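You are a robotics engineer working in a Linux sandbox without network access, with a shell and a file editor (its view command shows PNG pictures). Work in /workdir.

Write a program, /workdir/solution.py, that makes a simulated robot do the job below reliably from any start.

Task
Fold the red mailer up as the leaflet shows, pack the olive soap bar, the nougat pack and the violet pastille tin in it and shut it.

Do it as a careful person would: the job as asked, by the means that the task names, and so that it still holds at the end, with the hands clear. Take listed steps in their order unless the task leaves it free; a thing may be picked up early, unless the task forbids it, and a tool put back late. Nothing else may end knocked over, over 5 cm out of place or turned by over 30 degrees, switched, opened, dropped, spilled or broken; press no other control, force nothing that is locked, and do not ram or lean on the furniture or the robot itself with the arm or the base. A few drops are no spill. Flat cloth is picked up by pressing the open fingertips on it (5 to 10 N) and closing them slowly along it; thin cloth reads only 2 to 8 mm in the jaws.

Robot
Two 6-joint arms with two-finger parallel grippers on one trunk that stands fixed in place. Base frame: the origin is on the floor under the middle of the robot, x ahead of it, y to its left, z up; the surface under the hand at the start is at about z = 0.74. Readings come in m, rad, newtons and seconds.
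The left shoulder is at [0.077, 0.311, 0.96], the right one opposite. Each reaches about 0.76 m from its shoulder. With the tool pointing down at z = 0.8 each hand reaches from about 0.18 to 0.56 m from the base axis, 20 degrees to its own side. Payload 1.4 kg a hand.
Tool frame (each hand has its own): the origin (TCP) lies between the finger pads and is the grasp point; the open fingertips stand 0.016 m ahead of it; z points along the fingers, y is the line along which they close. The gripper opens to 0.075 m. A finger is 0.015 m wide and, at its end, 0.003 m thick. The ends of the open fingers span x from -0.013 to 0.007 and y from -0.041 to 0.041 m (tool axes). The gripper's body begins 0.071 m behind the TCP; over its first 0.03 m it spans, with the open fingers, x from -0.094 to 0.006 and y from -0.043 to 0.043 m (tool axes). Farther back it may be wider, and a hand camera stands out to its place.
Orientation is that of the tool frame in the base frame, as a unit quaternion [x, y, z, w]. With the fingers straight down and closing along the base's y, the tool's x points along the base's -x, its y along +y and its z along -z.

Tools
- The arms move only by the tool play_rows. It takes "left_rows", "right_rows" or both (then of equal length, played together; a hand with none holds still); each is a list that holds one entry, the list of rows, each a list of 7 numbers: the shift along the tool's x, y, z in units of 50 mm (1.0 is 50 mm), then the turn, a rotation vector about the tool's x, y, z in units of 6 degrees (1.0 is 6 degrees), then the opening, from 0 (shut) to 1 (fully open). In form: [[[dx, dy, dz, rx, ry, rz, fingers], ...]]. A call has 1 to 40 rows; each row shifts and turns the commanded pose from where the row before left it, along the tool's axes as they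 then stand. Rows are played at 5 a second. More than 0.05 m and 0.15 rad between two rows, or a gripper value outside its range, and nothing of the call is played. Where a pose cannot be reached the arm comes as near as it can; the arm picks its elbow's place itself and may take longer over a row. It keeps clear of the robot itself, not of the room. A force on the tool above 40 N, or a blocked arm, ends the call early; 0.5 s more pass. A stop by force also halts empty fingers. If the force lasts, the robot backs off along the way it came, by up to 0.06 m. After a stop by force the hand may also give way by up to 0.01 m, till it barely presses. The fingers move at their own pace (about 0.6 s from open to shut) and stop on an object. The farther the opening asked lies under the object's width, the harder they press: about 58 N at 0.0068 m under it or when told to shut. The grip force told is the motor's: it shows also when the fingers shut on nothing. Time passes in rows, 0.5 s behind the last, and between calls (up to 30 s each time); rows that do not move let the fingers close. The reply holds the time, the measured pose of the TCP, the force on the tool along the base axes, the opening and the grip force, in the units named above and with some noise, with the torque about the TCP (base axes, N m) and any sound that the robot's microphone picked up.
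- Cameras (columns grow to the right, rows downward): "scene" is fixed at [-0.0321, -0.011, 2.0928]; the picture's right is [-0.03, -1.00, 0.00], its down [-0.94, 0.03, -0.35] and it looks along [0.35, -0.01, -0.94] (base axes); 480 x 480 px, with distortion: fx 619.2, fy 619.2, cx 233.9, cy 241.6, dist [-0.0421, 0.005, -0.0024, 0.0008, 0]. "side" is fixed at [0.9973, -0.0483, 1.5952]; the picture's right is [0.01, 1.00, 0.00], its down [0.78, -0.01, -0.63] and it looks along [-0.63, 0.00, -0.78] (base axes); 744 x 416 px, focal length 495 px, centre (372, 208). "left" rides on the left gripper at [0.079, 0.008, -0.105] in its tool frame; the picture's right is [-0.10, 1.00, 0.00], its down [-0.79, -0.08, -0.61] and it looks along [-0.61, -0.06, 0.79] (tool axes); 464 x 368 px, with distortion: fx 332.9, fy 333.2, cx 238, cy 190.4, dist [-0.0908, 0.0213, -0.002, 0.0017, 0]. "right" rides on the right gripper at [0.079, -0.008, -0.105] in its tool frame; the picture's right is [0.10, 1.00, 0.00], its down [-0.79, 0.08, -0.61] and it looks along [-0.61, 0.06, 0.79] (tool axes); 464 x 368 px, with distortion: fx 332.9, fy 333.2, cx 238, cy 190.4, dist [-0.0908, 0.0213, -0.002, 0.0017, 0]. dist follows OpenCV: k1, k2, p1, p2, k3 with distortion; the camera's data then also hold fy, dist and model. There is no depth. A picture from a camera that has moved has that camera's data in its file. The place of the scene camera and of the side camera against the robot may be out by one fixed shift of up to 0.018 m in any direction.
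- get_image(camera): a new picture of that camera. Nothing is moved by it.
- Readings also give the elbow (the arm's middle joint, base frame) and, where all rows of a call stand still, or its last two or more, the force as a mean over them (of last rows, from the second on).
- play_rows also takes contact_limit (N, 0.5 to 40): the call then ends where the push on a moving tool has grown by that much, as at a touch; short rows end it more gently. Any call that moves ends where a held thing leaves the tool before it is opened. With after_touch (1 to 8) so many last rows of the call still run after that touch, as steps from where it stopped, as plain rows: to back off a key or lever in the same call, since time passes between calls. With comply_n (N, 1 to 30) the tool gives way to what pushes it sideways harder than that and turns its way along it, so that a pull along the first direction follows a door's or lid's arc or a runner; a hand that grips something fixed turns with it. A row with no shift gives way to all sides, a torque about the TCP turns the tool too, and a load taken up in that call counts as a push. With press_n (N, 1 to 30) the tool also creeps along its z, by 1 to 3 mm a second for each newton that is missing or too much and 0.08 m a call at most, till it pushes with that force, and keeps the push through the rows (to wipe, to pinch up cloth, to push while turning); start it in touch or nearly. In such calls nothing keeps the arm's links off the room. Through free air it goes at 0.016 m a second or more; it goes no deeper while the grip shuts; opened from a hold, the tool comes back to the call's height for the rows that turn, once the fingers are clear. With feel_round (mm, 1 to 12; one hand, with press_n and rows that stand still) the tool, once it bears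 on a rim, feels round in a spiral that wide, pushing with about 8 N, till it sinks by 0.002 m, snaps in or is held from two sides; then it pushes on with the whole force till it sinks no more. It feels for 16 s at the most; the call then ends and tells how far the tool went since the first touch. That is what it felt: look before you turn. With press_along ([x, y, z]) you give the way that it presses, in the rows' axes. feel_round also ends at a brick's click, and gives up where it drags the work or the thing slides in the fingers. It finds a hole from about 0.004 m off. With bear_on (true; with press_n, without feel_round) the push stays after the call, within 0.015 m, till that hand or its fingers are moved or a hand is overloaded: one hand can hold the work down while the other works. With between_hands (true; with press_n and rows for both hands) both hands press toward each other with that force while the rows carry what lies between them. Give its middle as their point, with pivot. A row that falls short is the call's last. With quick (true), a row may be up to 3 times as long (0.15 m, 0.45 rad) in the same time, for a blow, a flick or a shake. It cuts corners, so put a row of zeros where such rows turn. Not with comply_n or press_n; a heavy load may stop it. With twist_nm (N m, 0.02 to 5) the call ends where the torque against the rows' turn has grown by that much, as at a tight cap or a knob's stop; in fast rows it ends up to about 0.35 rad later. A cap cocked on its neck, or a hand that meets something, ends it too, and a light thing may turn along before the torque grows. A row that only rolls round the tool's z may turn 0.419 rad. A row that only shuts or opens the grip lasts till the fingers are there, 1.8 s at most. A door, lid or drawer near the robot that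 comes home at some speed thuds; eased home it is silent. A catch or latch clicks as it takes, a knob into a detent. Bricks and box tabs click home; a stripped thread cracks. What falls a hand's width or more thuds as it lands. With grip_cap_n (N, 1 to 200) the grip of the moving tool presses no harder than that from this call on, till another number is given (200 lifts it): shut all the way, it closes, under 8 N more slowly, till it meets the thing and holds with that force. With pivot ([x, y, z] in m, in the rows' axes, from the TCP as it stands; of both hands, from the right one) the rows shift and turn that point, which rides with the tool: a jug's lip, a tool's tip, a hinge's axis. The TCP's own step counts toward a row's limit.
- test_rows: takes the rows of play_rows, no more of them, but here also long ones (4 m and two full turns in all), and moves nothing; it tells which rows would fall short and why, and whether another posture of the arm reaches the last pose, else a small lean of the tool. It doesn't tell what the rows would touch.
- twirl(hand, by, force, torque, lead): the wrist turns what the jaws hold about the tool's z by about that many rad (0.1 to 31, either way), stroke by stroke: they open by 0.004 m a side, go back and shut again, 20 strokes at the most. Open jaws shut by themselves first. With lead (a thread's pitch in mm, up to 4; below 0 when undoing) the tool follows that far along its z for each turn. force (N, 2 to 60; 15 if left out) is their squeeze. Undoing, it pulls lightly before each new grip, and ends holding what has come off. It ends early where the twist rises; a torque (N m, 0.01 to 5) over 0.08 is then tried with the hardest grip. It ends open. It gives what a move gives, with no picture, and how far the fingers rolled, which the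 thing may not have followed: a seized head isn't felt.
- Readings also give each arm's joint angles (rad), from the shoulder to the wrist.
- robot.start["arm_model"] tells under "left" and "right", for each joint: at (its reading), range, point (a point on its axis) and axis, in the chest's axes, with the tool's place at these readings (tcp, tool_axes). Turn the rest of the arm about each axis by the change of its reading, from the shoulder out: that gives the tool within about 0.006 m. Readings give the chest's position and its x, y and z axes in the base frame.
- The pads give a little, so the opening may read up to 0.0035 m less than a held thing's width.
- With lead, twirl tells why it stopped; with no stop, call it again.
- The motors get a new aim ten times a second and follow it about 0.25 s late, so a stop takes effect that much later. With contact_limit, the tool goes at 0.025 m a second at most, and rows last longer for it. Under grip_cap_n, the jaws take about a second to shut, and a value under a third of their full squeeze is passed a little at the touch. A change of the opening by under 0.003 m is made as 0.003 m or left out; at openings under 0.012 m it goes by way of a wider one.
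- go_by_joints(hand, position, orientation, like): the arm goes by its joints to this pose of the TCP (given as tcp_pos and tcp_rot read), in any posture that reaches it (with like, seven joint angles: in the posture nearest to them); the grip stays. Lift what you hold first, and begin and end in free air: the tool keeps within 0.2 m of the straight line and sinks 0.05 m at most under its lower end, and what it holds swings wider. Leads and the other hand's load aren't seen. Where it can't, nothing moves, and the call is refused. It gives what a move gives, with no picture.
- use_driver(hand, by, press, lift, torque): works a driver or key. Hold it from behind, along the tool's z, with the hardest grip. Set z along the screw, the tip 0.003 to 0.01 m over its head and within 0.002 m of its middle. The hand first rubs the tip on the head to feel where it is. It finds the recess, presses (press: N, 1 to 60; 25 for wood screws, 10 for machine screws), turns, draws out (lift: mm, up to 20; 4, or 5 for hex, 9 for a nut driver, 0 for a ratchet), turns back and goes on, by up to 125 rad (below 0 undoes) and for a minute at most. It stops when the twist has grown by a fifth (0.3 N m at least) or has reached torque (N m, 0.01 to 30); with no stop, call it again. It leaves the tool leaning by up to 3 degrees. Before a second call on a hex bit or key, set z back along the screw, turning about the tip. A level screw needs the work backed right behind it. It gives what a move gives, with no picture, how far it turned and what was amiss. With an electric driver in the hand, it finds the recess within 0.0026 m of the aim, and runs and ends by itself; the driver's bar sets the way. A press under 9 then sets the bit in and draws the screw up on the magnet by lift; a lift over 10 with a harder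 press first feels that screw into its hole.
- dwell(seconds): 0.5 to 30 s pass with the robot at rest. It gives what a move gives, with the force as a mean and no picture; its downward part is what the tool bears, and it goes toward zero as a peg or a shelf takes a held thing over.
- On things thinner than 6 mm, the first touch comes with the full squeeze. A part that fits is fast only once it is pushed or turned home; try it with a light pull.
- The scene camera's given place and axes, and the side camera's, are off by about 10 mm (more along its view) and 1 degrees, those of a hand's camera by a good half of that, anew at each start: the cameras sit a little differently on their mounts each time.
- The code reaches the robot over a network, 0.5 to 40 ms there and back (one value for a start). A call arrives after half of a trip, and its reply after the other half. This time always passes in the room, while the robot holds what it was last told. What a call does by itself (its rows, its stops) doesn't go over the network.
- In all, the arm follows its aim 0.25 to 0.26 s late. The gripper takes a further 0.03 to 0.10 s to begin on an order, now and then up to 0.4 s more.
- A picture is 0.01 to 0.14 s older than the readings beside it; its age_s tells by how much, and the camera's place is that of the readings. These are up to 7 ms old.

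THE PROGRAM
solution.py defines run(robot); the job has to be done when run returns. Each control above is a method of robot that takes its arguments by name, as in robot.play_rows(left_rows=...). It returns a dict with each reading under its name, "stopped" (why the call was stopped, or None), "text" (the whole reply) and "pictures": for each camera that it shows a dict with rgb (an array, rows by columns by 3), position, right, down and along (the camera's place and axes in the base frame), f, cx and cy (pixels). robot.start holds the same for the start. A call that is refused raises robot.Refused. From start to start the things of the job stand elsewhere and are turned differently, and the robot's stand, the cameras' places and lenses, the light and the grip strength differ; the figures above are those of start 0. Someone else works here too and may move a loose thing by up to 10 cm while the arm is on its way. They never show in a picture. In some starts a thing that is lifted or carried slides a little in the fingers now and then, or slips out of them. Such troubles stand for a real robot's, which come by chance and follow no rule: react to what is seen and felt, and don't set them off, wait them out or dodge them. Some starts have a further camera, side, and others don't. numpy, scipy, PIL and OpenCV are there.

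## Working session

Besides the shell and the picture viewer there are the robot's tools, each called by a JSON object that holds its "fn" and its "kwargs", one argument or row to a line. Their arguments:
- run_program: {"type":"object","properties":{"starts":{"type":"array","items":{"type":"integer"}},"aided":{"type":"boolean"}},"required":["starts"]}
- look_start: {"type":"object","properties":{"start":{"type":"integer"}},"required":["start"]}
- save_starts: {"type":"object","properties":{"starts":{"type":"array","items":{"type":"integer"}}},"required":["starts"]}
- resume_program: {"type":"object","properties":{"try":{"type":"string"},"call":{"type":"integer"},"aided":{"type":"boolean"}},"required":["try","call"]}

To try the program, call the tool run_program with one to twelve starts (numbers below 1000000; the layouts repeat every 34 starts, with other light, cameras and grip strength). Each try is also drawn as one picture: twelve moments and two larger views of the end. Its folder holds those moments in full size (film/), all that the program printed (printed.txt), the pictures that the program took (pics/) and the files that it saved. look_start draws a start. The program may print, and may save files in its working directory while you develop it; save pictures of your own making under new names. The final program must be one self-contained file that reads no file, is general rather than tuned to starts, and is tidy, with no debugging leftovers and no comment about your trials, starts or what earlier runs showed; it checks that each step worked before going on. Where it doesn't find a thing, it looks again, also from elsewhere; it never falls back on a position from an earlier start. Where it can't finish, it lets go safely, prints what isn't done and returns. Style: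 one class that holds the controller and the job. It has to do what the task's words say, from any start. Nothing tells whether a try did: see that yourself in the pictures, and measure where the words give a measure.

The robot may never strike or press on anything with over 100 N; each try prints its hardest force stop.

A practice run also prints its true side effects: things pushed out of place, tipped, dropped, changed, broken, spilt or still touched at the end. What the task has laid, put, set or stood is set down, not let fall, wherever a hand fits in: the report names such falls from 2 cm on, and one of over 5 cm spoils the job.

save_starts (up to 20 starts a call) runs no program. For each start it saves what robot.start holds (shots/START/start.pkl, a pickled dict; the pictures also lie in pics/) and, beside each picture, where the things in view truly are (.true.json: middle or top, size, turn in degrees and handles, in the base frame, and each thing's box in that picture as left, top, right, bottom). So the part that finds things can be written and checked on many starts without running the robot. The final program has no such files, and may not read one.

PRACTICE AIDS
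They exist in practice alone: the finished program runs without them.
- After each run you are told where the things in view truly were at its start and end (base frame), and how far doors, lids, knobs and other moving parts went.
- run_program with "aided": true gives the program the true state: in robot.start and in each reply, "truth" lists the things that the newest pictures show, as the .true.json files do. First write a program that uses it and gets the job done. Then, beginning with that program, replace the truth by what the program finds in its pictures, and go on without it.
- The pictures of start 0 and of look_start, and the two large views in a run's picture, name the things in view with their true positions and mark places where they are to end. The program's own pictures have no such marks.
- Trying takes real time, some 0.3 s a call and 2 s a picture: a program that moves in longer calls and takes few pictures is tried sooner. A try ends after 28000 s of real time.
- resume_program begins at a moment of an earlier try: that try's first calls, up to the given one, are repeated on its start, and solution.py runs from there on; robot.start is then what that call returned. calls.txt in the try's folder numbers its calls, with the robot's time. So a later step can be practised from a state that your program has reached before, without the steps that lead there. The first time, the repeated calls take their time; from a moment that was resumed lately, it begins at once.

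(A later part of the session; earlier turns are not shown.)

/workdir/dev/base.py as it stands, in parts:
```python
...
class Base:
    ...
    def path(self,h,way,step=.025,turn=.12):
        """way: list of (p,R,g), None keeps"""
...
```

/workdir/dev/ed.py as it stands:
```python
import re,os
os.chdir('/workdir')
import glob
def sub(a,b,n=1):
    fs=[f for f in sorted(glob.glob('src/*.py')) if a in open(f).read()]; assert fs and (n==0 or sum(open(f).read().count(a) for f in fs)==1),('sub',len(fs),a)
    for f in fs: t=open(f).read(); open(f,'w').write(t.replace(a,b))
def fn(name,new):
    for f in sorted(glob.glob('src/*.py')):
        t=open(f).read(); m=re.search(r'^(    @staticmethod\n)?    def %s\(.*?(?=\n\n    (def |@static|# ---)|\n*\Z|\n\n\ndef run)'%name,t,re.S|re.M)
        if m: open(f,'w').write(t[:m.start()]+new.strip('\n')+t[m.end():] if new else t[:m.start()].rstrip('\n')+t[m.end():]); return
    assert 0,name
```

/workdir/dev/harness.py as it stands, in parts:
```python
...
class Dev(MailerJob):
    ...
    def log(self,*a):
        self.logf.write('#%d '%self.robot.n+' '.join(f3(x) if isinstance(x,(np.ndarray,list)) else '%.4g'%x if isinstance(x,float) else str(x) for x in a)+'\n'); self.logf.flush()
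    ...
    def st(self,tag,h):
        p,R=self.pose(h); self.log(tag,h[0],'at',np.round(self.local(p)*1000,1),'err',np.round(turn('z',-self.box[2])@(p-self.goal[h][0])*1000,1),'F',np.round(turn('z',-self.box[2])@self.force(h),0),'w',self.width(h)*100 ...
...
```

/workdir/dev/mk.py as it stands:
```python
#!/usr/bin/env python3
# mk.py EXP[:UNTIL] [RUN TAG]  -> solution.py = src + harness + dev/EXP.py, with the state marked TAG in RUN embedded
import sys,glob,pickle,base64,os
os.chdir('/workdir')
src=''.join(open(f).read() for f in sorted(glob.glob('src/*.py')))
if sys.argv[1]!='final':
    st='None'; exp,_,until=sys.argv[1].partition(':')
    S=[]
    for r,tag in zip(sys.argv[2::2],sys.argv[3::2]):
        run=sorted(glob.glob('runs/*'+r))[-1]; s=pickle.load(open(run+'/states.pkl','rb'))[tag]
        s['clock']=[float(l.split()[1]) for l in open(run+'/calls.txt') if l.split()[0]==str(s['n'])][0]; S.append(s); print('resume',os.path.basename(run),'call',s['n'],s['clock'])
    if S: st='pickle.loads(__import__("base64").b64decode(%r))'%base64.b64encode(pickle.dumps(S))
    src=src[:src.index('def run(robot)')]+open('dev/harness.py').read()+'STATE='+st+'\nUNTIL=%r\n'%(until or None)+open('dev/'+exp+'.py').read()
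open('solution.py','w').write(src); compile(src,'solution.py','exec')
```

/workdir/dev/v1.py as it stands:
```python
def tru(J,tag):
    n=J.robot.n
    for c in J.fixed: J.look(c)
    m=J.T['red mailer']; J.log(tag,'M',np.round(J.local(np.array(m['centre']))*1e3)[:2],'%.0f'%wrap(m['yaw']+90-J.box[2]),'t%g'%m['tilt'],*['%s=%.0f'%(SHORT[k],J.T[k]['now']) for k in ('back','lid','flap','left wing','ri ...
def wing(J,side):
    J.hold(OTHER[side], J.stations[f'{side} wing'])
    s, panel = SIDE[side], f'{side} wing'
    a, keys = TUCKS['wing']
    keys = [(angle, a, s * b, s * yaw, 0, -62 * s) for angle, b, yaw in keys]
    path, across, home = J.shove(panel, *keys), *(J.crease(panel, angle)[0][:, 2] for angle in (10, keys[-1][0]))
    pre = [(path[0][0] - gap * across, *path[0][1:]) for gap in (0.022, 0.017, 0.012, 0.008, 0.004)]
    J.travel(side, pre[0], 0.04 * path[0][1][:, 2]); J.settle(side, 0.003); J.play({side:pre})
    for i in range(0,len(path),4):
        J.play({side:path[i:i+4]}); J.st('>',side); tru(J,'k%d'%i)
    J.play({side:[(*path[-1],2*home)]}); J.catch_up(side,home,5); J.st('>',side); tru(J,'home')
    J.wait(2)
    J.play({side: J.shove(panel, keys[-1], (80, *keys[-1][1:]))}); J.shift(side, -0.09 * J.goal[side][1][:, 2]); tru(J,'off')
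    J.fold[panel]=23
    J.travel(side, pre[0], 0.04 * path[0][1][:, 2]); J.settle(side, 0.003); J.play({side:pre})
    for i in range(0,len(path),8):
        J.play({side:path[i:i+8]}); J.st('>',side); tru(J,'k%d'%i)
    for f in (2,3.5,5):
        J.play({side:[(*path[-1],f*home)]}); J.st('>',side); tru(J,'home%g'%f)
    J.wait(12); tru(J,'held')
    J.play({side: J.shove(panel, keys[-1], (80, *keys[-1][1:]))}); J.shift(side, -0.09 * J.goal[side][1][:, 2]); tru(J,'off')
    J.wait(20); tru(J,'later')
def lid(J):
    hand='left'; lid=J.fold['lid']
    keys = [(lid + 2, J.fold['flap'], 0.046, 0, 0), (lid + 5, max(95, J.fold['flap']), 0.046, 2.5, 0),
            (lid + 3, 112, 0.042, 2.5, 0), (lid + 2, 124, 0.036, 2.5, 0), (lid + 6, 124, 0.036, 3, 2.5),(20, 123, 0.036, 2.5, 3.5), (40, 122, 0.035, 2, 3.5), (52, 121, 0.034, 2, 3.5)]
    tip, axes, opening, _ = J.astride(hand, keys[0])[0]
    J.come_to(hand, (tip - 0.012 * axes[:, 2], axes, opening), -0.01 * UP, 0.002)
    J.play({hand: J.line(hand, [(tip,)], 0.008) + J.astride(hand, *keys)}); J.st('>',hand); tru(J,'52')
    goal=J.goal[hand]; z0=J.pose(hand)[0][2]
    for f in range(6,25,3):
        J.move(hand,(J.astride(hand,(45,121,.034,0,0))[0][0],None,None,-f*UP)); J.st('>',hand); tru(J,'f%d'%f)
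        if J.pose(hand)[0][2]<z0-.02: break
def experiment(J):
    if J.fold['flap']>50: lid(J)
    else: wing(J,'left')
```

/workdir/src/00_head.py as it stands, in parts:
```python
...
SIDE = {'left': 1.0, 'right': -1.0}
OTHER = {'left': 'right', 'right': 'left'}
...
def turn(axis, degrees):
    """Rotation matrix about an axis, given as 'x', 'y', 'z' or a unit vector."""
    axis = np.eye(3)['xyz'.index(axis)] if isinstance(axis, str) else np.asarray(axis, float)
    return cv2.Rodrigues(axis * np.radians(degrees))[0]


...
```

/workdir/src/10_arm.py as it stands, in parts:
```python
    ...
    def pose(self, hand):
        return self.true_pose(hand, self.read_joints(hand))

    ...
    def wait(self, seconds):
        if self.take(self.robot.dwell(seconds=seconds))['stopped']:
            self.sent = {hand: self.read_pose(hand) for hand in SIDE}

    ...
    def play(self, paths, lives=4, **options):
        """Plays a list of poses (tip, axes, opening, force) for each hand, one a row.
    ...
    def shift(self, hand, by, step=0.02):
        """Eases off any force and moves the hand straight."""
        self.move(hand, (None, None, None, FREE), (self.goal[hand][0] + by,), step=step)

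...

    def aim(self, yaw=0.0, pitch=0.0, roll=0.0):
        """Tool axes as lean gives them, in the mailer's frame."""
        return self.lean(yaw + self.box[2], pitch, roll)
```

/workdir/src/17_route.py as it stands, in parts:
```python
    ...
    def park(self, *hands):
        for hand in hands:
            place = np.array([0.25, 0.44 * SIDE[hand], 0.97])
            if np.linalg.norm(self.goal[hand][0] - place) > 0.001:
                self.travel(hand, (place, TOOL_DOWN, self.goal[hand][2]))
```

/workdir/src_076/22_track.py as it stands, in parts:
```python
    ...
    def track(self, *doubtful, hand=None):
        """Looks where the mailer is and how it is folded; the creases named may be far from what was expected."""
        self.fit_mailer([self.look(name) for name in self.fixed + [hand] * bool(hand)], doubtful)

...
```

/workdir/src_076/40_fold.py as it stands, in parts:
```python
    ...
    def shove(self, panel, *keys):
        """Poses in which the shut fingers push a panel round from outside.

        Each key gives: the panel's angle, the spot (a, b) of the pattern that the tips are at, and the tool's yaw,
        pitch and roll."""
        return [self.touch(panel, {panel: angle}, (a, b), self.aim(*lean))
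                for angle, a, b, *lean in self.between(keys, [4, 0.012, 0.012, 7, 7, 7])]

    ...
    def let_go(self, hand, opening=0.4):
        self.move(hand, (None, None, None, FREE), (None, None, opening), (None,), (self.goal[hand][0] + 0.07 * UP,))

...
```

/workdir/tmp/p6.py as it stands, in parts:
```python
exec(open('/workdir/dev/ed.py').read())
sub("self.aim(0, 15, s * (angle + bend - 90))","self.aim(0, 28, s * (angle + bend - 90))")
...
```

{"fn": "resume_program", "kwargs": {
  "try": "076_start4",
  "call": 416,
  "aided": true
}}

```text
start 4: the program ran to its end; ended at 919 s after 87 calls; force stops 0; side effects: gift mailer front is still touched; picture: runs/077_start4/film.png
truly, at the start (base frame, m): red mailer middle [0.475, 0.09, 0.741], turned -124.0 degrees; olive soap bar middle [0.657, 0.277, 0.748], turned -162.0 degrees; red mailer inside top [0.478, 0.088, 0.743], turned -124.0 degrees; nougat pack middle [0.532, -0.177, 0.748], turned -119.0 degrees; violet pastille tin middle [0.443, 0.3, 0.748], turned 115.0 degrees; red mailer right inner wall middle [0.367, -0.071, 0.741], turned to 0.0 degrees (shut 90.0, open 0.0); red mailer right wall top middle [0.386, -0.043, 0.741], turned to 0.0 degrees (shut 90.0, open 0.0); red mailer right front ear middle [0.342, 0.043, 0.741], turned to -0.0 degrees (shut 90.0, open 0.0); red mailer right outer wall middle [0.405, -0.014, 0.741], turned to -0.0 degrees (shut 90.0, open 0.0); red mailer front wall middle [0.404, 0.138, 0.741], turned to 0.0 degrees (shut 90.0, open 0.0); red mailer left front ear middle [0.468, 0.232, 0.741], turned to -0.0 degrees (shut 90.0, open 0.0); red mailer right back ear middle [0.482, -0.051, 0.741], turned to 0.0 degrees (shut 90.0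, open 0.0); red mailer left outer wall middle [0.544, 0.194, 0.741], turned to -0.0 degrees (shut 90.0, open 0.0); small tower leg middle [0.349, -0.314, 0.766], turned -90.0 degrees; red mailer left wall top middle [0.564, 0.223, 0.741], turned to 0.0 degrees (shut 90.0, open 0.0); red mailer left inner wall middle [0.583, 0.252, 0.741], turned to 0.0 degrees (shut 90.0, open 0.0)
truly, at the end (base frame, m): red mailer middle [0.416, 0.042, 0.741], turned -87.0 degrees; olive soap bar middle [0.428, 0.088, 0.751], turned -86.0 degrees; red mailer inside top [0.42, 0.043, 0.743], turned -87.0 degrees; nougat pack middle [0.45, 0.014, 0.751], turned 2.0 degrees; violet pastille tin middle [0.409, 0.01, 0.752], turned 128.0 degrees; red mailer right front ear middle [0.39, -0.049, 0.772], turned to 89.5 degrees (shut 90.0, open 0.0); red mailer right inner wall middle [0.42, -0.044, 0.774], turned to 90.4 degrees (shut 90.0, open 0.0); red mailer right wall top middle [0.42, -0.048, 0.805], turned to 88.9 degrees (shut 90.0, open 0.0); red mailer front wall middle [0.361, 0.04, 0.773], turned to 89.6 degrees (shut 90.0, open 0.0); red mailer right outer wall middle [0.421, -0.051, 0.773], turned to 89.6 degrees (shut 90.0, open 0.0); red mailer right back ear middle [0.45, -0.046, 0.771], turned to 89.5 degrees (shut 90.0, open 0.0); red mailer left lid wing middle [0.448, 0.146, 0.856], turned to 29.7 degrees (shut 90.0, open 0.0); red mailer back wall middle [0.469, 0.045, 0.773], turned to 90.7 degrees (shut 90.0, open 0.0); red mailer right lid wing middle [0.47, -0.06, 0.857], turned to 1.3 degrees (shut 90.0, open 0.0); red mailer left wall top middle [0.411, 0.132, 0.804], turned to 93.6 degrees (shut 90.0, open 0.0); red mailer lid middle [0.464, 0.045, 0.857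], turned to 4.0 degrees (shut 90.0, open 0.0)
truly, parts that move: red mailer right inner wall turns from 90 (shut) to 0 (open) degrees: 0 at the start, 0 to 113.9 on the way, 90.4 at the end; red mailer right wall top turns from 90 (shut) to 0 (open) degrees: 0 at the start, 0 to 97.9 on the way, 88.9 at the end; red mailer right front ear turns from 90 (shut) to 0 (open) degrees: -0 at the start, -23.8 to 149.7 on the way, 89.5 at the end; red mailer right outer wall turns from 90 (shut) to 0 (open) degrees: -0 at the start, -0 to 90.5 on the way, 89.6 at the end; red mailer front wall turns from 90 (shut) to 0 (open) degrees: 0 at the start, -3.5 to 146.6 on the way, 89.6 at the end; red mailer left front ear turns from 90 (shut) to 0 (open) degrees: -0 at the start, -23.8 to 155.6 on the way, 89.5 at the end; red mailer right back ear turns from 90 (shut) to 0 (open) degrees: 0 at the start, -18.9 to 150.6 on the way, 89.5 at the end; red mailer left outer wall turns from 90 (shut) to 0 (open) degrees: -0 at the start, -0 to 90.4 on the way, 89.6 at the end
```

{"fn": "resume_program", "kwargs": {
  "try": "076_start4",
  "call": 541,
  "aided": true
}}

```text
start 4: the program ran to its end; ended at 1143 s after 13 calls; force stops 0; side effects: gift mailer lid is still touched; gift mailer flap is still touched; picture: runs/078_start4/film.png
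truly, at the start (base frame, m): red mailer middle [0.475, 0.09, 0.741], turned -124.0 degrees; olive soap bar middle [0.657, 0.277, 0.748], turned -162.0 degrees; red mailer inside top [0.478, 0.088, 0.743], turned -124.0 degrees; nougat pack middle [0.532, -0.177, 0.748], turned -119.0 degrees; violet pastille tin middle [0.443, 0.3, 0.748], turned 115.0 degrees; red mailer right inner wall middle [0.367, -0.071, 0.741], turned to 0.0 degrees (shut 90.0, open 0.0); red mailer right wall top middle [0.386, -0.043, 0.741], turned to 0.0 degrees (shut 90.0, open 0.0); red mailer right front ear middle [0.342, 0.043, 0.741], turned to -0.0 degrees (shut 90.0, open 0.0); red mailer right outer wall middle [0.405, -0.014, 0.741], turned to -0.0 degrees (shut 90.0, open 0.0); red mailer front wall middle [0.404, 0.138, 0.741], turned to 0.0 degrees (shut 90.0, open 0.0); red mailer left front ear middle [0.468, 0.232, 0.741], turned to -0.0 degrees (shut 90.0, open 0.0); red mailer right back ear middle [0.482, -0.051, 0.741], turned to 0.0 degrees (shut 90.0, open 0.0); red mailer left outer wall middle [0.544, 0.194, 0.741], turned to -0.0 degrees (shut 90.0, open 0.0); small tower leg middle [0.349, -0.314, 0.766], turned -90.0 degrees; red mailer left wall top middle [0.564, 0.223, 0.741], turned to 0.0 degrees (shut 90.0, open 0.0); red mailer left inner wall middle [0.583, 0.252, 0.741], turned to 0.0 degrees (shut 90.0, open 0.0)
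truly, at the end (base frame, m): red mailer middle [0.432, 0.04, 0.742], turned -86.0 degrees; olive soap bar middle [0.441, 0.086, 0.752], turned -85.0 degrees; red mailer inside top [0.436, 0.041, 0.744], turned -86.0 degrees; violet pastille tin middle [0.425, 0.007, 0.752], turned 128.0 degrees; red mailer tuck flap middle [0.432, 0.04, 0.872], turned to 141.7 degrees (shut 90.0, open 0.0); red mailer lid middle [0.46, 0.042, 0.853], turned to 24.6 degrees (shut 90.0, open 0.0); red mailer left lid wing middle [0.434, 0.125, 0.843], turned to 84.3 degrees (shut 90.0, open 0.0); red mailer left wall top middle [0.425, 0.13, 0.805], turned to 93.6 degrees (shut 90.0, open 0.0); red mailer right lid wing middle [0.446, -0.043, 0.843], turned to 85.1 degrees (shut 90.0, open 0.0); red mailer back wall middle [0.485, 0.044, 0.774], turned to 91.2 degrees (shut 90.0, open 0.0); red mailer front wall middle [0.378, 0.037, 0.773], turned to 90.6 degrees (shut 90.0, open 0.0); red mailer left outer wall middle [0.425, 0.134, 0.774], turned to 89.6 degrees (shut 90.0, open 0.0); red mailer right wall top middle [0.438, -0.05, 0.805], turned to 88.8 degrees (shut 90.0, open 0.0); red mailer right outer wall middle [0.438, -0.053, 0.774], turned to 89.6 degrees (shut 90.0, open 0.0); small tower leg middle [0.349, -0.446, 0.766], turned 0.0 degrees; small tower leg middle [0.349, -0.503, 0.766], turned -90.0 degrees
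truly, parts that move: red mailer right inner wall turns from 90 (shut) to 0 (open) degrees: 0 at the start, 0 to 90.6 on the way, 90.6 at the end; red mailer right wall top turns from 90 (shut) to 0 (open) degrees: 0 at the start, 0 to 89 on the way, 88.8 at the end; red mailer right front ear turns from 90 (shut) to 0 (open) degrees: -0 at the start, -0 to -0 on the way, -0 at the end; red mailer right outer wall turns from 90 (shut) to 0 (open) degrees: -0 at the start, -0 to 89.6 on the way, 89.6 at the end; red mailer front wall turns from 90 (shut) to 0 (open) degrees: 0 at the start, 0 to 91.2 on the way, 90.6 at the end; red mailer left front ear turns from 90 (shut) to 0 (open) degrees: -0 at the start, -0 to -0 on the way, -0 at the end; red mailer right back ear turns from 90 (shut) to 0 (open) degrees: 0 at the start, 0 to 0 on the way, 0 at the end; red mailer left outer wall turns from 90 (shut) to 0 (open) degrees: -0 at the start, -0 to 89.6 on the way, 89.6 at the end
```

```bash
cd /workdir; for d in runs/07[78]_*; do echo $d; cut -c1-150 $d/log.txt; done
```

```text
runs/077_start4
#420 = B(420 49 1)  e(4 2 -0)
#424 = B(422 50 3) d(12 0 -1) e(4 2 -0) back=89
#427 > l at [61.6 120.1 114.6] err [4.2 -1 -3] F [2 -0 -1] w 0
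#429 k0 M [-4 -2] 0 t0 LW=5
#430 > l at [47.7 120.4 116.5] err [6.4 0.2 -0.8] F [2 -0 -1] w 0
#432 k4 M [-5 -2] 0 t1 LW=11
#433 > l at [37.1 119.7 117.2] err [10 2 0.3] F [3 0 -2] w 0
#435 k8 M [-6 -1] 1 t2 LW=15
#436 > l at [25.9 116.2 115.8] err [11.3 4.6 -1] F [3 2 -1] w 0
#438 k12 M [-6 -1] 1 t2 LW=27
#439 > l at [23.1 108.6 114] err [14.6 9.2 -2.6] F [1 3 -1] w 0
#441 k16 M [-6 -1] 1 t1 LW=37
#442 > l at [26.8 98.7 116.9] err [20.7 13 0.3] F [6 6 -4] w 0
#444 k20 M [-6 -1] 1 t2 LW=40
#445 > l at [31.9 88.4 118.4] err [24.1 16.6 1.9] F [1 6 1] w 0
#447 k24 M [-5 -2] 1 t2 LW=40
#448 > l at [41 82 116.2] err [27.3 22.9 -0.4] F [3 7 2] w 0
#450 k28 M [-2 -6] -2 t0 LW=45
#451 > l at [48 76.5 115] err [27.5 25.6 -1.8] F [1 9 1] w 0
#453 k32 M [-0 -9] -3 t0 LW=48
#454 > l at [54.9 71.6 115.5] err [26.5 26.8 -1.4] F [-0 9 2] w 0
#456 k36 M [2 -10] -5 t0 LW=50
#460 > l at [49.2 68.9 114.2] err [20.8 24.1 -2.8] F [4 7 5] w 0
#462 home M [1 -10] -4 t0 LW=48
#467 off M [-6 -7] 0 t0 back=91 lid=1 LW=26 RW=1
#470 > l at [44.6 119.4 115.5] err [3.3 -0.9 -1.8] F [5 -1 -3] w 0
#472 k0 M [-6 -7] 0 t0 LW=26
#473 > l at [21.4 113.2 115] err [6.8 1.6 -1.7] F [5 0 -3] w 0
#475 k8 M [-6 -7] 0 t0 LW=39
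#476 > l at [21.3 93.9 115.9] err [15.2 8.2 -0.7] F [1 3 1] w 0
#478 k16 M [-6 -7] 0 t0 LW=56
#479 > l at [38.9 75.9 118.7] err [25.2 16.7 2] F [1 6 2] w 0
#481 k24 M [-6 -7] 0 t1 lid=9 LW=42
#482 > l at [54 68.4 117.6] err [25.6 23.7 0.6] F [-1 8 2] w 0
#484 k32 M [-2 -10] -3 t0 lid=4 LW=48
#485 > l at [57.2 67.5 118.7] err [28.9 22.7 1.8] F [-2 10 3] w 0
#487 home2 M [-1 -10] -3 t0 lid=3 LW=49
#488 > l at [59.5 64.7 120.2] err [31.1 19.9 3.3] F [-2 8 0] w 0
#490 home3.5 M [-1 -10] -3 t0 lid=3 LW=50
#491 > l at [64.5 60 127.6] err [36.2 15.2 10.6] F [1 4 -4] w 0
#493 home5 M [-1 -10] -3 t0 lid=3 flap=-0 LW=49
#496 held M [-2 -11] -3 t0 lid=3 flap=-0 LW=49
#500 off M [-6 -8] 0 t0 back=91 lid=4 LW=30 RW=1
#503 later M [-6 -8] 0 t0 back=91 lid=4 LW=30 RW=1
#503 clock 918.8 real 283 cpu 6
runs/078_start4
#544 = B(435 43 6)  e(2 1 2) flap=80
#545 > l at [0.8 9.1 118.7] err [18.7 -2.9 15.9] F [3 1 7] w 36.8
#547 52 M [2 -1] -0 t0 back=91 lid=27 flap=138 LW=83 RW=85
#548 > l at [-1.5 11.8 117.1] err [11.6 -0.2 5.3] F [-1 -0 7] w 36.8
#550 f6 M [0 0] 1 t0 back=91 lid=27 flap=138 LW=84 RW=85
#551 > l at [-4.1 11.3 114.5] err [9 -0.7 2.8] F [1 1 10] w 36.8
#553 f9 M [0 0] 1 t0 back=91 lid=28 flap=138 LW=84 RW=85
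#554 ~ STOP stopped in row 1 (left hand): the arm was blocked; the commanded pose is now the measured one []
#554                ~~~^^^
  File "solution.py", line 2286, in lid
    J.move(hand,(J.astride(hand,(45,121,.034,0,0))[0][0],None,None,-f*UP)); J.st('>',hand); tru(J,'f%d'%f)
    ~~~~~~^^^^^^^^^^^^^^^^^^^^^^^^^^^^^^^^^^^^^^^^^^^^^^^^^^^^^^^^^^^^^^^^
  File "solution.py", line 344, in move
    self.play({hand: self.line(hand, way, step)}, **options)
    ~~~~~~~~~^^^^^^^^^^^^^^^^^^^^^^^^^^^^^^^^^^^^^^^^^^^^^^^
  File "solution.py", line 2189, in play
    try: super().play(paths,*a,**k)
         ~~~~~~~~~~~~^^^^^^^^^^^^^^
  File "solution.py", line 323, in play
    raise Hindered(early)
<run_path>.Hindered: stopped in row 1 (left hand): the arm was blocked; the commanded pose is now the measured one

#554 clock 1143 real 30 cpu 3
```

```bash
cd /workdir && python3 - <<'E'
exec(open('dev/ed.py').read())
sub('''    def aim(self, yaw=0.0''','''    def follow(self, hand, path, most):
        """Under load: takes a path a few rows at a time, and pushes the harder, up to most, the more the hand trails."""
        for first in range(0, len(path), 3):
            push = self.goal[hand][3] + 130 * (self.goal[hand][0] - self.pose(hand)[0])
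            push /= max(np.linalg.norm(push) / most, 1)
            self.play({hand: [(*pose[:3], push) for pose in path[first:first + 3]]})

    def aim(self, yaw=0.0''')
t=open('dev/v1.py').read()
a=t.index("    for i in range(0,len(path),4):"); b=t.index("def lid(J)")
t=t[:a]+'''    for i in range(0,len(path),6):
        J.follow(side,path[i:i+6],7); J.st('>',side); tru(J,'k%d %s'%(i,np.round(turn('z',-J.box[2])@J.goal[side][3],1)))
    for f in range(3):
        J.follow(side,path[-1:],7); J.st('>',side); tru(J,'home %s'%np.round(turn('z',-J.box[2])@J.goal[side][3],1))
    J.wait(12); tru(J,'held')
    J.play({side: J.shove(panel, keys[-1], (80, *keys[-1][1:]))}); J.shift(side, -0.09 * J.goal[side][1][:, 2]); tru(J,'off')
    J.wait(20); tru(J,'later')
    J.let_go(OTHER[side]); J.park(*SIDE); J.fold[panel]=88; J.track()
'''+t[b:]
t=t.replace("else: wing(J,'left')","else: wing(J,'left'); wing(J,'right')")
open('dev/v1.py','w').write(t)
E
python3 dev/mk.py v1 076_start4 18 076_start4 23
```

```text
resume 076_start4 call 416 818.4
resume 076_start4 call 541 1128.8
```

{"fn": "resume_program", "kwargs": {
  "try": "076_start4",
  "call": 416,
  "aided": true
}}

```text
start 4: the program ran to its end; ended at 990 s after 125 calls; force stops 0; side effects: none; picture: runs/079_start4/film.png
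truly, at the start (base frame, m): red mailer middle [0.475, 0.09, 0.741], turned -124.0 degrees; olive soap bar middle [0.657, 0.277, 0.748], turned -162.0 degrees; red mailer inside top [0.478, 0.088, 0.743], turned -124.0 degrees; nougat pack middle [0.532, -0.177, 0.748], turned -119.0 degrees; violet pastille tin middle [0.443, 0.3, 0.748], turned 115.0 degrees; red mailer right inner wall middle [0.367, -0.071, 0.741], turned to 0.0 degrees (shut 90.0, open 0.0); red mailer right wall top middle [0.386, -0.043, 0.741], turned to 0.0 degrees (shut 90.0, open 0.0); red mailer right front ear middle [0.342, 0.043, 0.741], turned to -0.0 degrees (shut 90.0, open 0.0); red mailer right outer wall middle [0.405, -0.014, 0.741], turned to -0.0 degrees (shut 90.0, open 0.0); red mailer front wall middle [0.404, 0.138, 0.741], turned to 0.0 degrees (shut 90.0, open 0.0); red mailer left front ear middle [0.468, 0.232, 0.741], turned to -0.0 degrees (shut 90.0, open 0.0); red mailer right back ear middle [0.482, -0.051, 0.741], turned to 0.0 degrees (shut 90.0, open 0.0); red mailer left outer wall middle [0.544, 0.194, 0.741], turned to -0.0 degrees (shut 90.0, open 0.0); small tower leg middle [0.349, -0.314, 0.766], turned -90.0 degrees; red mailer left wall top middle [0.564, 0.223, 0.741], turned to 0.0 degrees (shut 90.0, open 0.0); red mailer left inner wall middle [0.583, 0.252, 0.741], turned to 0.0 degrees (shut 90.0, open 0.0)
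truly, at the end (base frame, m): red mailer middle [0.411, 0.049, 0.741], turned -95.0 degrees; olive soap bar middle [0.428, 0.094, 0.751], turned -94.0 degrees; red mailer inside top [0.415, 0.049, 0.743], turned -95.0 degrees; nougat pack middle [0.441, 0.016, 0.751], turned -6.0 degrees; violet pastille tin middle [0.4, 0.018, 0.751], turned 120.0 degrees; small tower leg middle [0.349, -0.446, 0.766], turned 0.0 degrees; small tower leg middle [0.349, -0.503, 0.766], turned -90.0 degrees; small tower leg middle [0.355, -0.383, 0.766], turned 90.0 degrees; small tower leg middle [0.349, -0.314, 0.766], turned -90.0 degrees; tower arch middle [0.418, -0.42, 0.762], turned -90.0 degrees; narrow tower shaft middle [0.39, -0.56, 0.761], turned -90.0 degrees; tower arch middle [0.418, -0.335, 0.762], turned -90.0 degrees; tower arch middle [0.47, -0.42, 0.762], turned -90.0 degrees; tower arch middle [0.47, -0.335, 0.762], turned -90.0 degrees; large tower leg middle [0.537, -0.417, 0.773], turned -90.0 degrees; large tower leg middle [0.547, -0.331, 0.773], turned 180.0 degrees
truly, parts that move: red mailer right inner wall turns from 90 (shut) to 0 (open) degrees: 0 at the start, 0 to 90.4 on the way, 90.4 at the end; red mailer right wall top turns from 90 (shut) to 0 (open) degrees: 0 at the start, 0 to 89 on the way, 88.9 at the end; red mailer right front ear turns from 90 (shut) to 0 (open) degrees: -0 at the start, -0 to 89.5 on the way, 89.5 at the end; red mailer right outer wall turns from 90 (shut) to 0 (open) degrees: -0 at the start, -0 to 89.6 on the way, 89.6 at the end; red mailer front wall turns from 90 (shut) to 0 (open) degrees: 0 at the start, 0 to 91 on the way, 89.6 at the end; red mailer left front ear turns from 90 (shut) to 0 (open) degrees: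 -0 at the start, -0 to -0 on the way, -0 at the end; red mailer right back ear turns from 90 (shut) to 0 (open) degrees: 0 at the start, 0 to 89.5 on the way, 89.5 at the end; red mailer left outer wall turns from 90 (shut) to 0 (open) degrees: -0 at the start, -0 to 89.6 on the way, 89.6 at the end
```

```bash
cd /workdir; cat > dev/ll <<'E'
#!/bin/bash
# ll [n]: the last n runs' logs, hand line and truth line joined
for d in $(ls -d /workdir/runs/* | tail -${1:-1}); do basename $d; sed -E 's/(-?[0-9]+)\.[0-9]+/\1/g; s/ +/ /g' $d/log.txt | awk '/^#[0-9]+ > [lr] at/{sub(/^#[0-9]+ > /,""); printf "%s | ",$0; next}{print}' | cut -c1-200; done
E
chmod +x dev/ll; dev/ll
```

```text
079_start4
#420 = B(420 49 1) e(4 2 -0)
#424 = B(422 51 3) d(12 1 -1) e(5 2 -1) back=89
l at [52 120 116] err [3 -0 -0] F [4 -1 -3] w 0 | #430 k0 [-0 0 0] M [-5 -1] 1 t1 back=91 lid=3 flap=-0 LW=9 RW=1
l at [31 118 116] err [4 0 -0] F [4 0 -0] w 0 | #434 k6 [-1 0 0] M [-6 -1] 1 t2 back=91 lid=6 flap=-0 LW=20 RW=1
l at [14 107 115] err [4 2 -0] F [5 3 -1] w 0 | #438 k12 [-2 0 0] M [-6 -1] 1 t2 back=91 lid=6 flap=-0 LW=45 RW=1
l at [3 83 116] err [-2 -2 0] F [0 2 0] w 0 | #442 k18 [-2 0 1] M [-6 -1] 1 t0 back=91 lid=1 flap=-0 LW=93 RW=1
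l at [8 64 117] err [-1 -0 0] F [-4 2 2] w 0 | #446 k24 [-1 1 1] M [-6 -1] 1 t0 back=90 lid=-1 flap=-0 LW=117 RW=1
l at [16 50 115] err [-3 -0 -1] F [-2 2 1] w 0 | #450 k30 [-1 1 1] M [-6 -1] 1 t0 back=89 lid=-3 flap=-0 LW=137 RW=1
l at [27 44 117] err [-1 -0 0] F [-3 2 3] w 0 | #454 k36 [-0 1 1] M [-6 -1] 1 t0 back=89 lid=-4 flap=-0 LW=154 RW=1
l at [28 44 117] err [0 0 0] F [-3 1 2] w 0 | #457 home [-0 1 1] M [-6 -1] 1 t0 back=89 lid=-4 flap=-0 LW=155
l at [27 44 117] err [-0 -0 0] F [-2 1 -4] w 0 | #460 home [-0 1 1] M [-6 -1] 1 t0 back=89 lid=-4 flap=-0 LW=154
l at [28 45 116] err [0 0 -0] F [-3 1 2] w 0 | #463 home [-0 1 1] M [-6 -1] 1 t0 back=89 lid=-4 flap=-0 LW=154
#466 held M [-6 -1] 1 t0 back=89 lid=-4 flap=-0 LW=155
#470 off M [-6 -1] 1 t0 back=89 lid=-2 flap=-0 LW=93 RW=1
#473 later M [-6 -1] 1 t0 back=89 lid=-2 flap=-0 LW=93 RW=1
#478 = B(420 50 4) e(5 1 0)
#482 = B(419 49 5) e(4 0 1) LW=93
#486 = B(416 50 -3) d(6 -0 1) e(3 -0 -0)
r at [53 -120 117] err [3 0 -0] F [3 -1 -1] w 0 | #493 k0 [-0 -0 0] M [-3 0] -1 t0 back=90 lid=3 LW=93 RW=9
r at [29 -117 116] err [1 0 -1] F [4 0 -1] w 0 | #497 k6 [-1 -0 0] M [-5 -1] -1 t1 back=91 lid=5 LW=93 RW=26
r at [15 -106 117] err [3 -1 -0] F [2 -2 -0] w 0 | #501 k12 [-2 -0. 0] M [-5 -1] -2 t2 back=91 lid=6 LW=93 RW=46
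r at [1 -82 116] err [-5 2 -0] F [-1 -2 2] w 0 | #505 k18 [-1 -0 1] M [-5 -1] -2 t0 back=91 lid=1 LW=93 RW=93
r at [7 -65 115] err [-3 0 -1] F [-2 -3 -1] w 0 | #509 k24 [-0 -0 0] M [-5 -1] -2 t0 lid=-1 flap=-0 LW=93 RW=116
r at [19 -50 117] err [-1 0 0] F [-3 -1 0] w 0 | #513 k30 [-0 -0 1. ] M [-5 -1] -2 t0 lid=-3 flap=-0 LW=93 RW=138
r at [27 -43 116] err [-1 1 -0] F [2 0 -3] w 0 | #517 k36 [ 0 -0 0] M [-5 -1] -2 t0 back=89 lid=-4 flap=-0 RW=153
r at [28 -43 117] err [-0 0 -0] F [-0 -1 0] w 0 | #520 home [ 0 -0 0] M [-5 -1] -2 t0 back=89 lid=-4 flap=-0 RW=153
r at [29 -44 117] err [0 0 -0] F [-1 -1 -0] w 0 | #523 home [ 0 -0 0] M [-5 -1] -2 t0 back=89 lid=-4 flap=-0 RW=153
r at [29 -44 117] err [0 0 -0] F [-2 -1 -0] w 0 | #526 home [ 0 -1. 0] M [-5 -1] -2 t0 back=89 lid=-4 flap=-0 RW=153
#529 held M [-5 -1] -2 t0 back=89 lid=-4 flap=-0 RW=154
#533 off M [-5 -1] -2 t0 back=89 lid=-2 LW=93 RW=92
#536 later M [-5 -1] -2 t0 back=89 lid=-2 LW=93 RW=92
#541 = B(413 49 -4) e(2 0 1)
#541 clock 990 real 431 cpu 8
```

```bash
cd /workdir; ls; wc -l src/*
```

```text
__pycache__
dev
pics
runs
shots
solution.py
src
src_074
src_076
start0
tmp
   184 src/00_head.py
   207 src/10_arm.py
    22 src/15_hand.py
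   111 src/17_route.py
   217 src/20_see.py
   126 src/22_track.py
   136 src/25_table.py
   149 src/30_cal.py
   251 src/40_fold.py
    62 src/42_plan.py
   242 src/45_goods.py
   338 src/50_steps.py
   109 src/60_job.py
  2154 total
```

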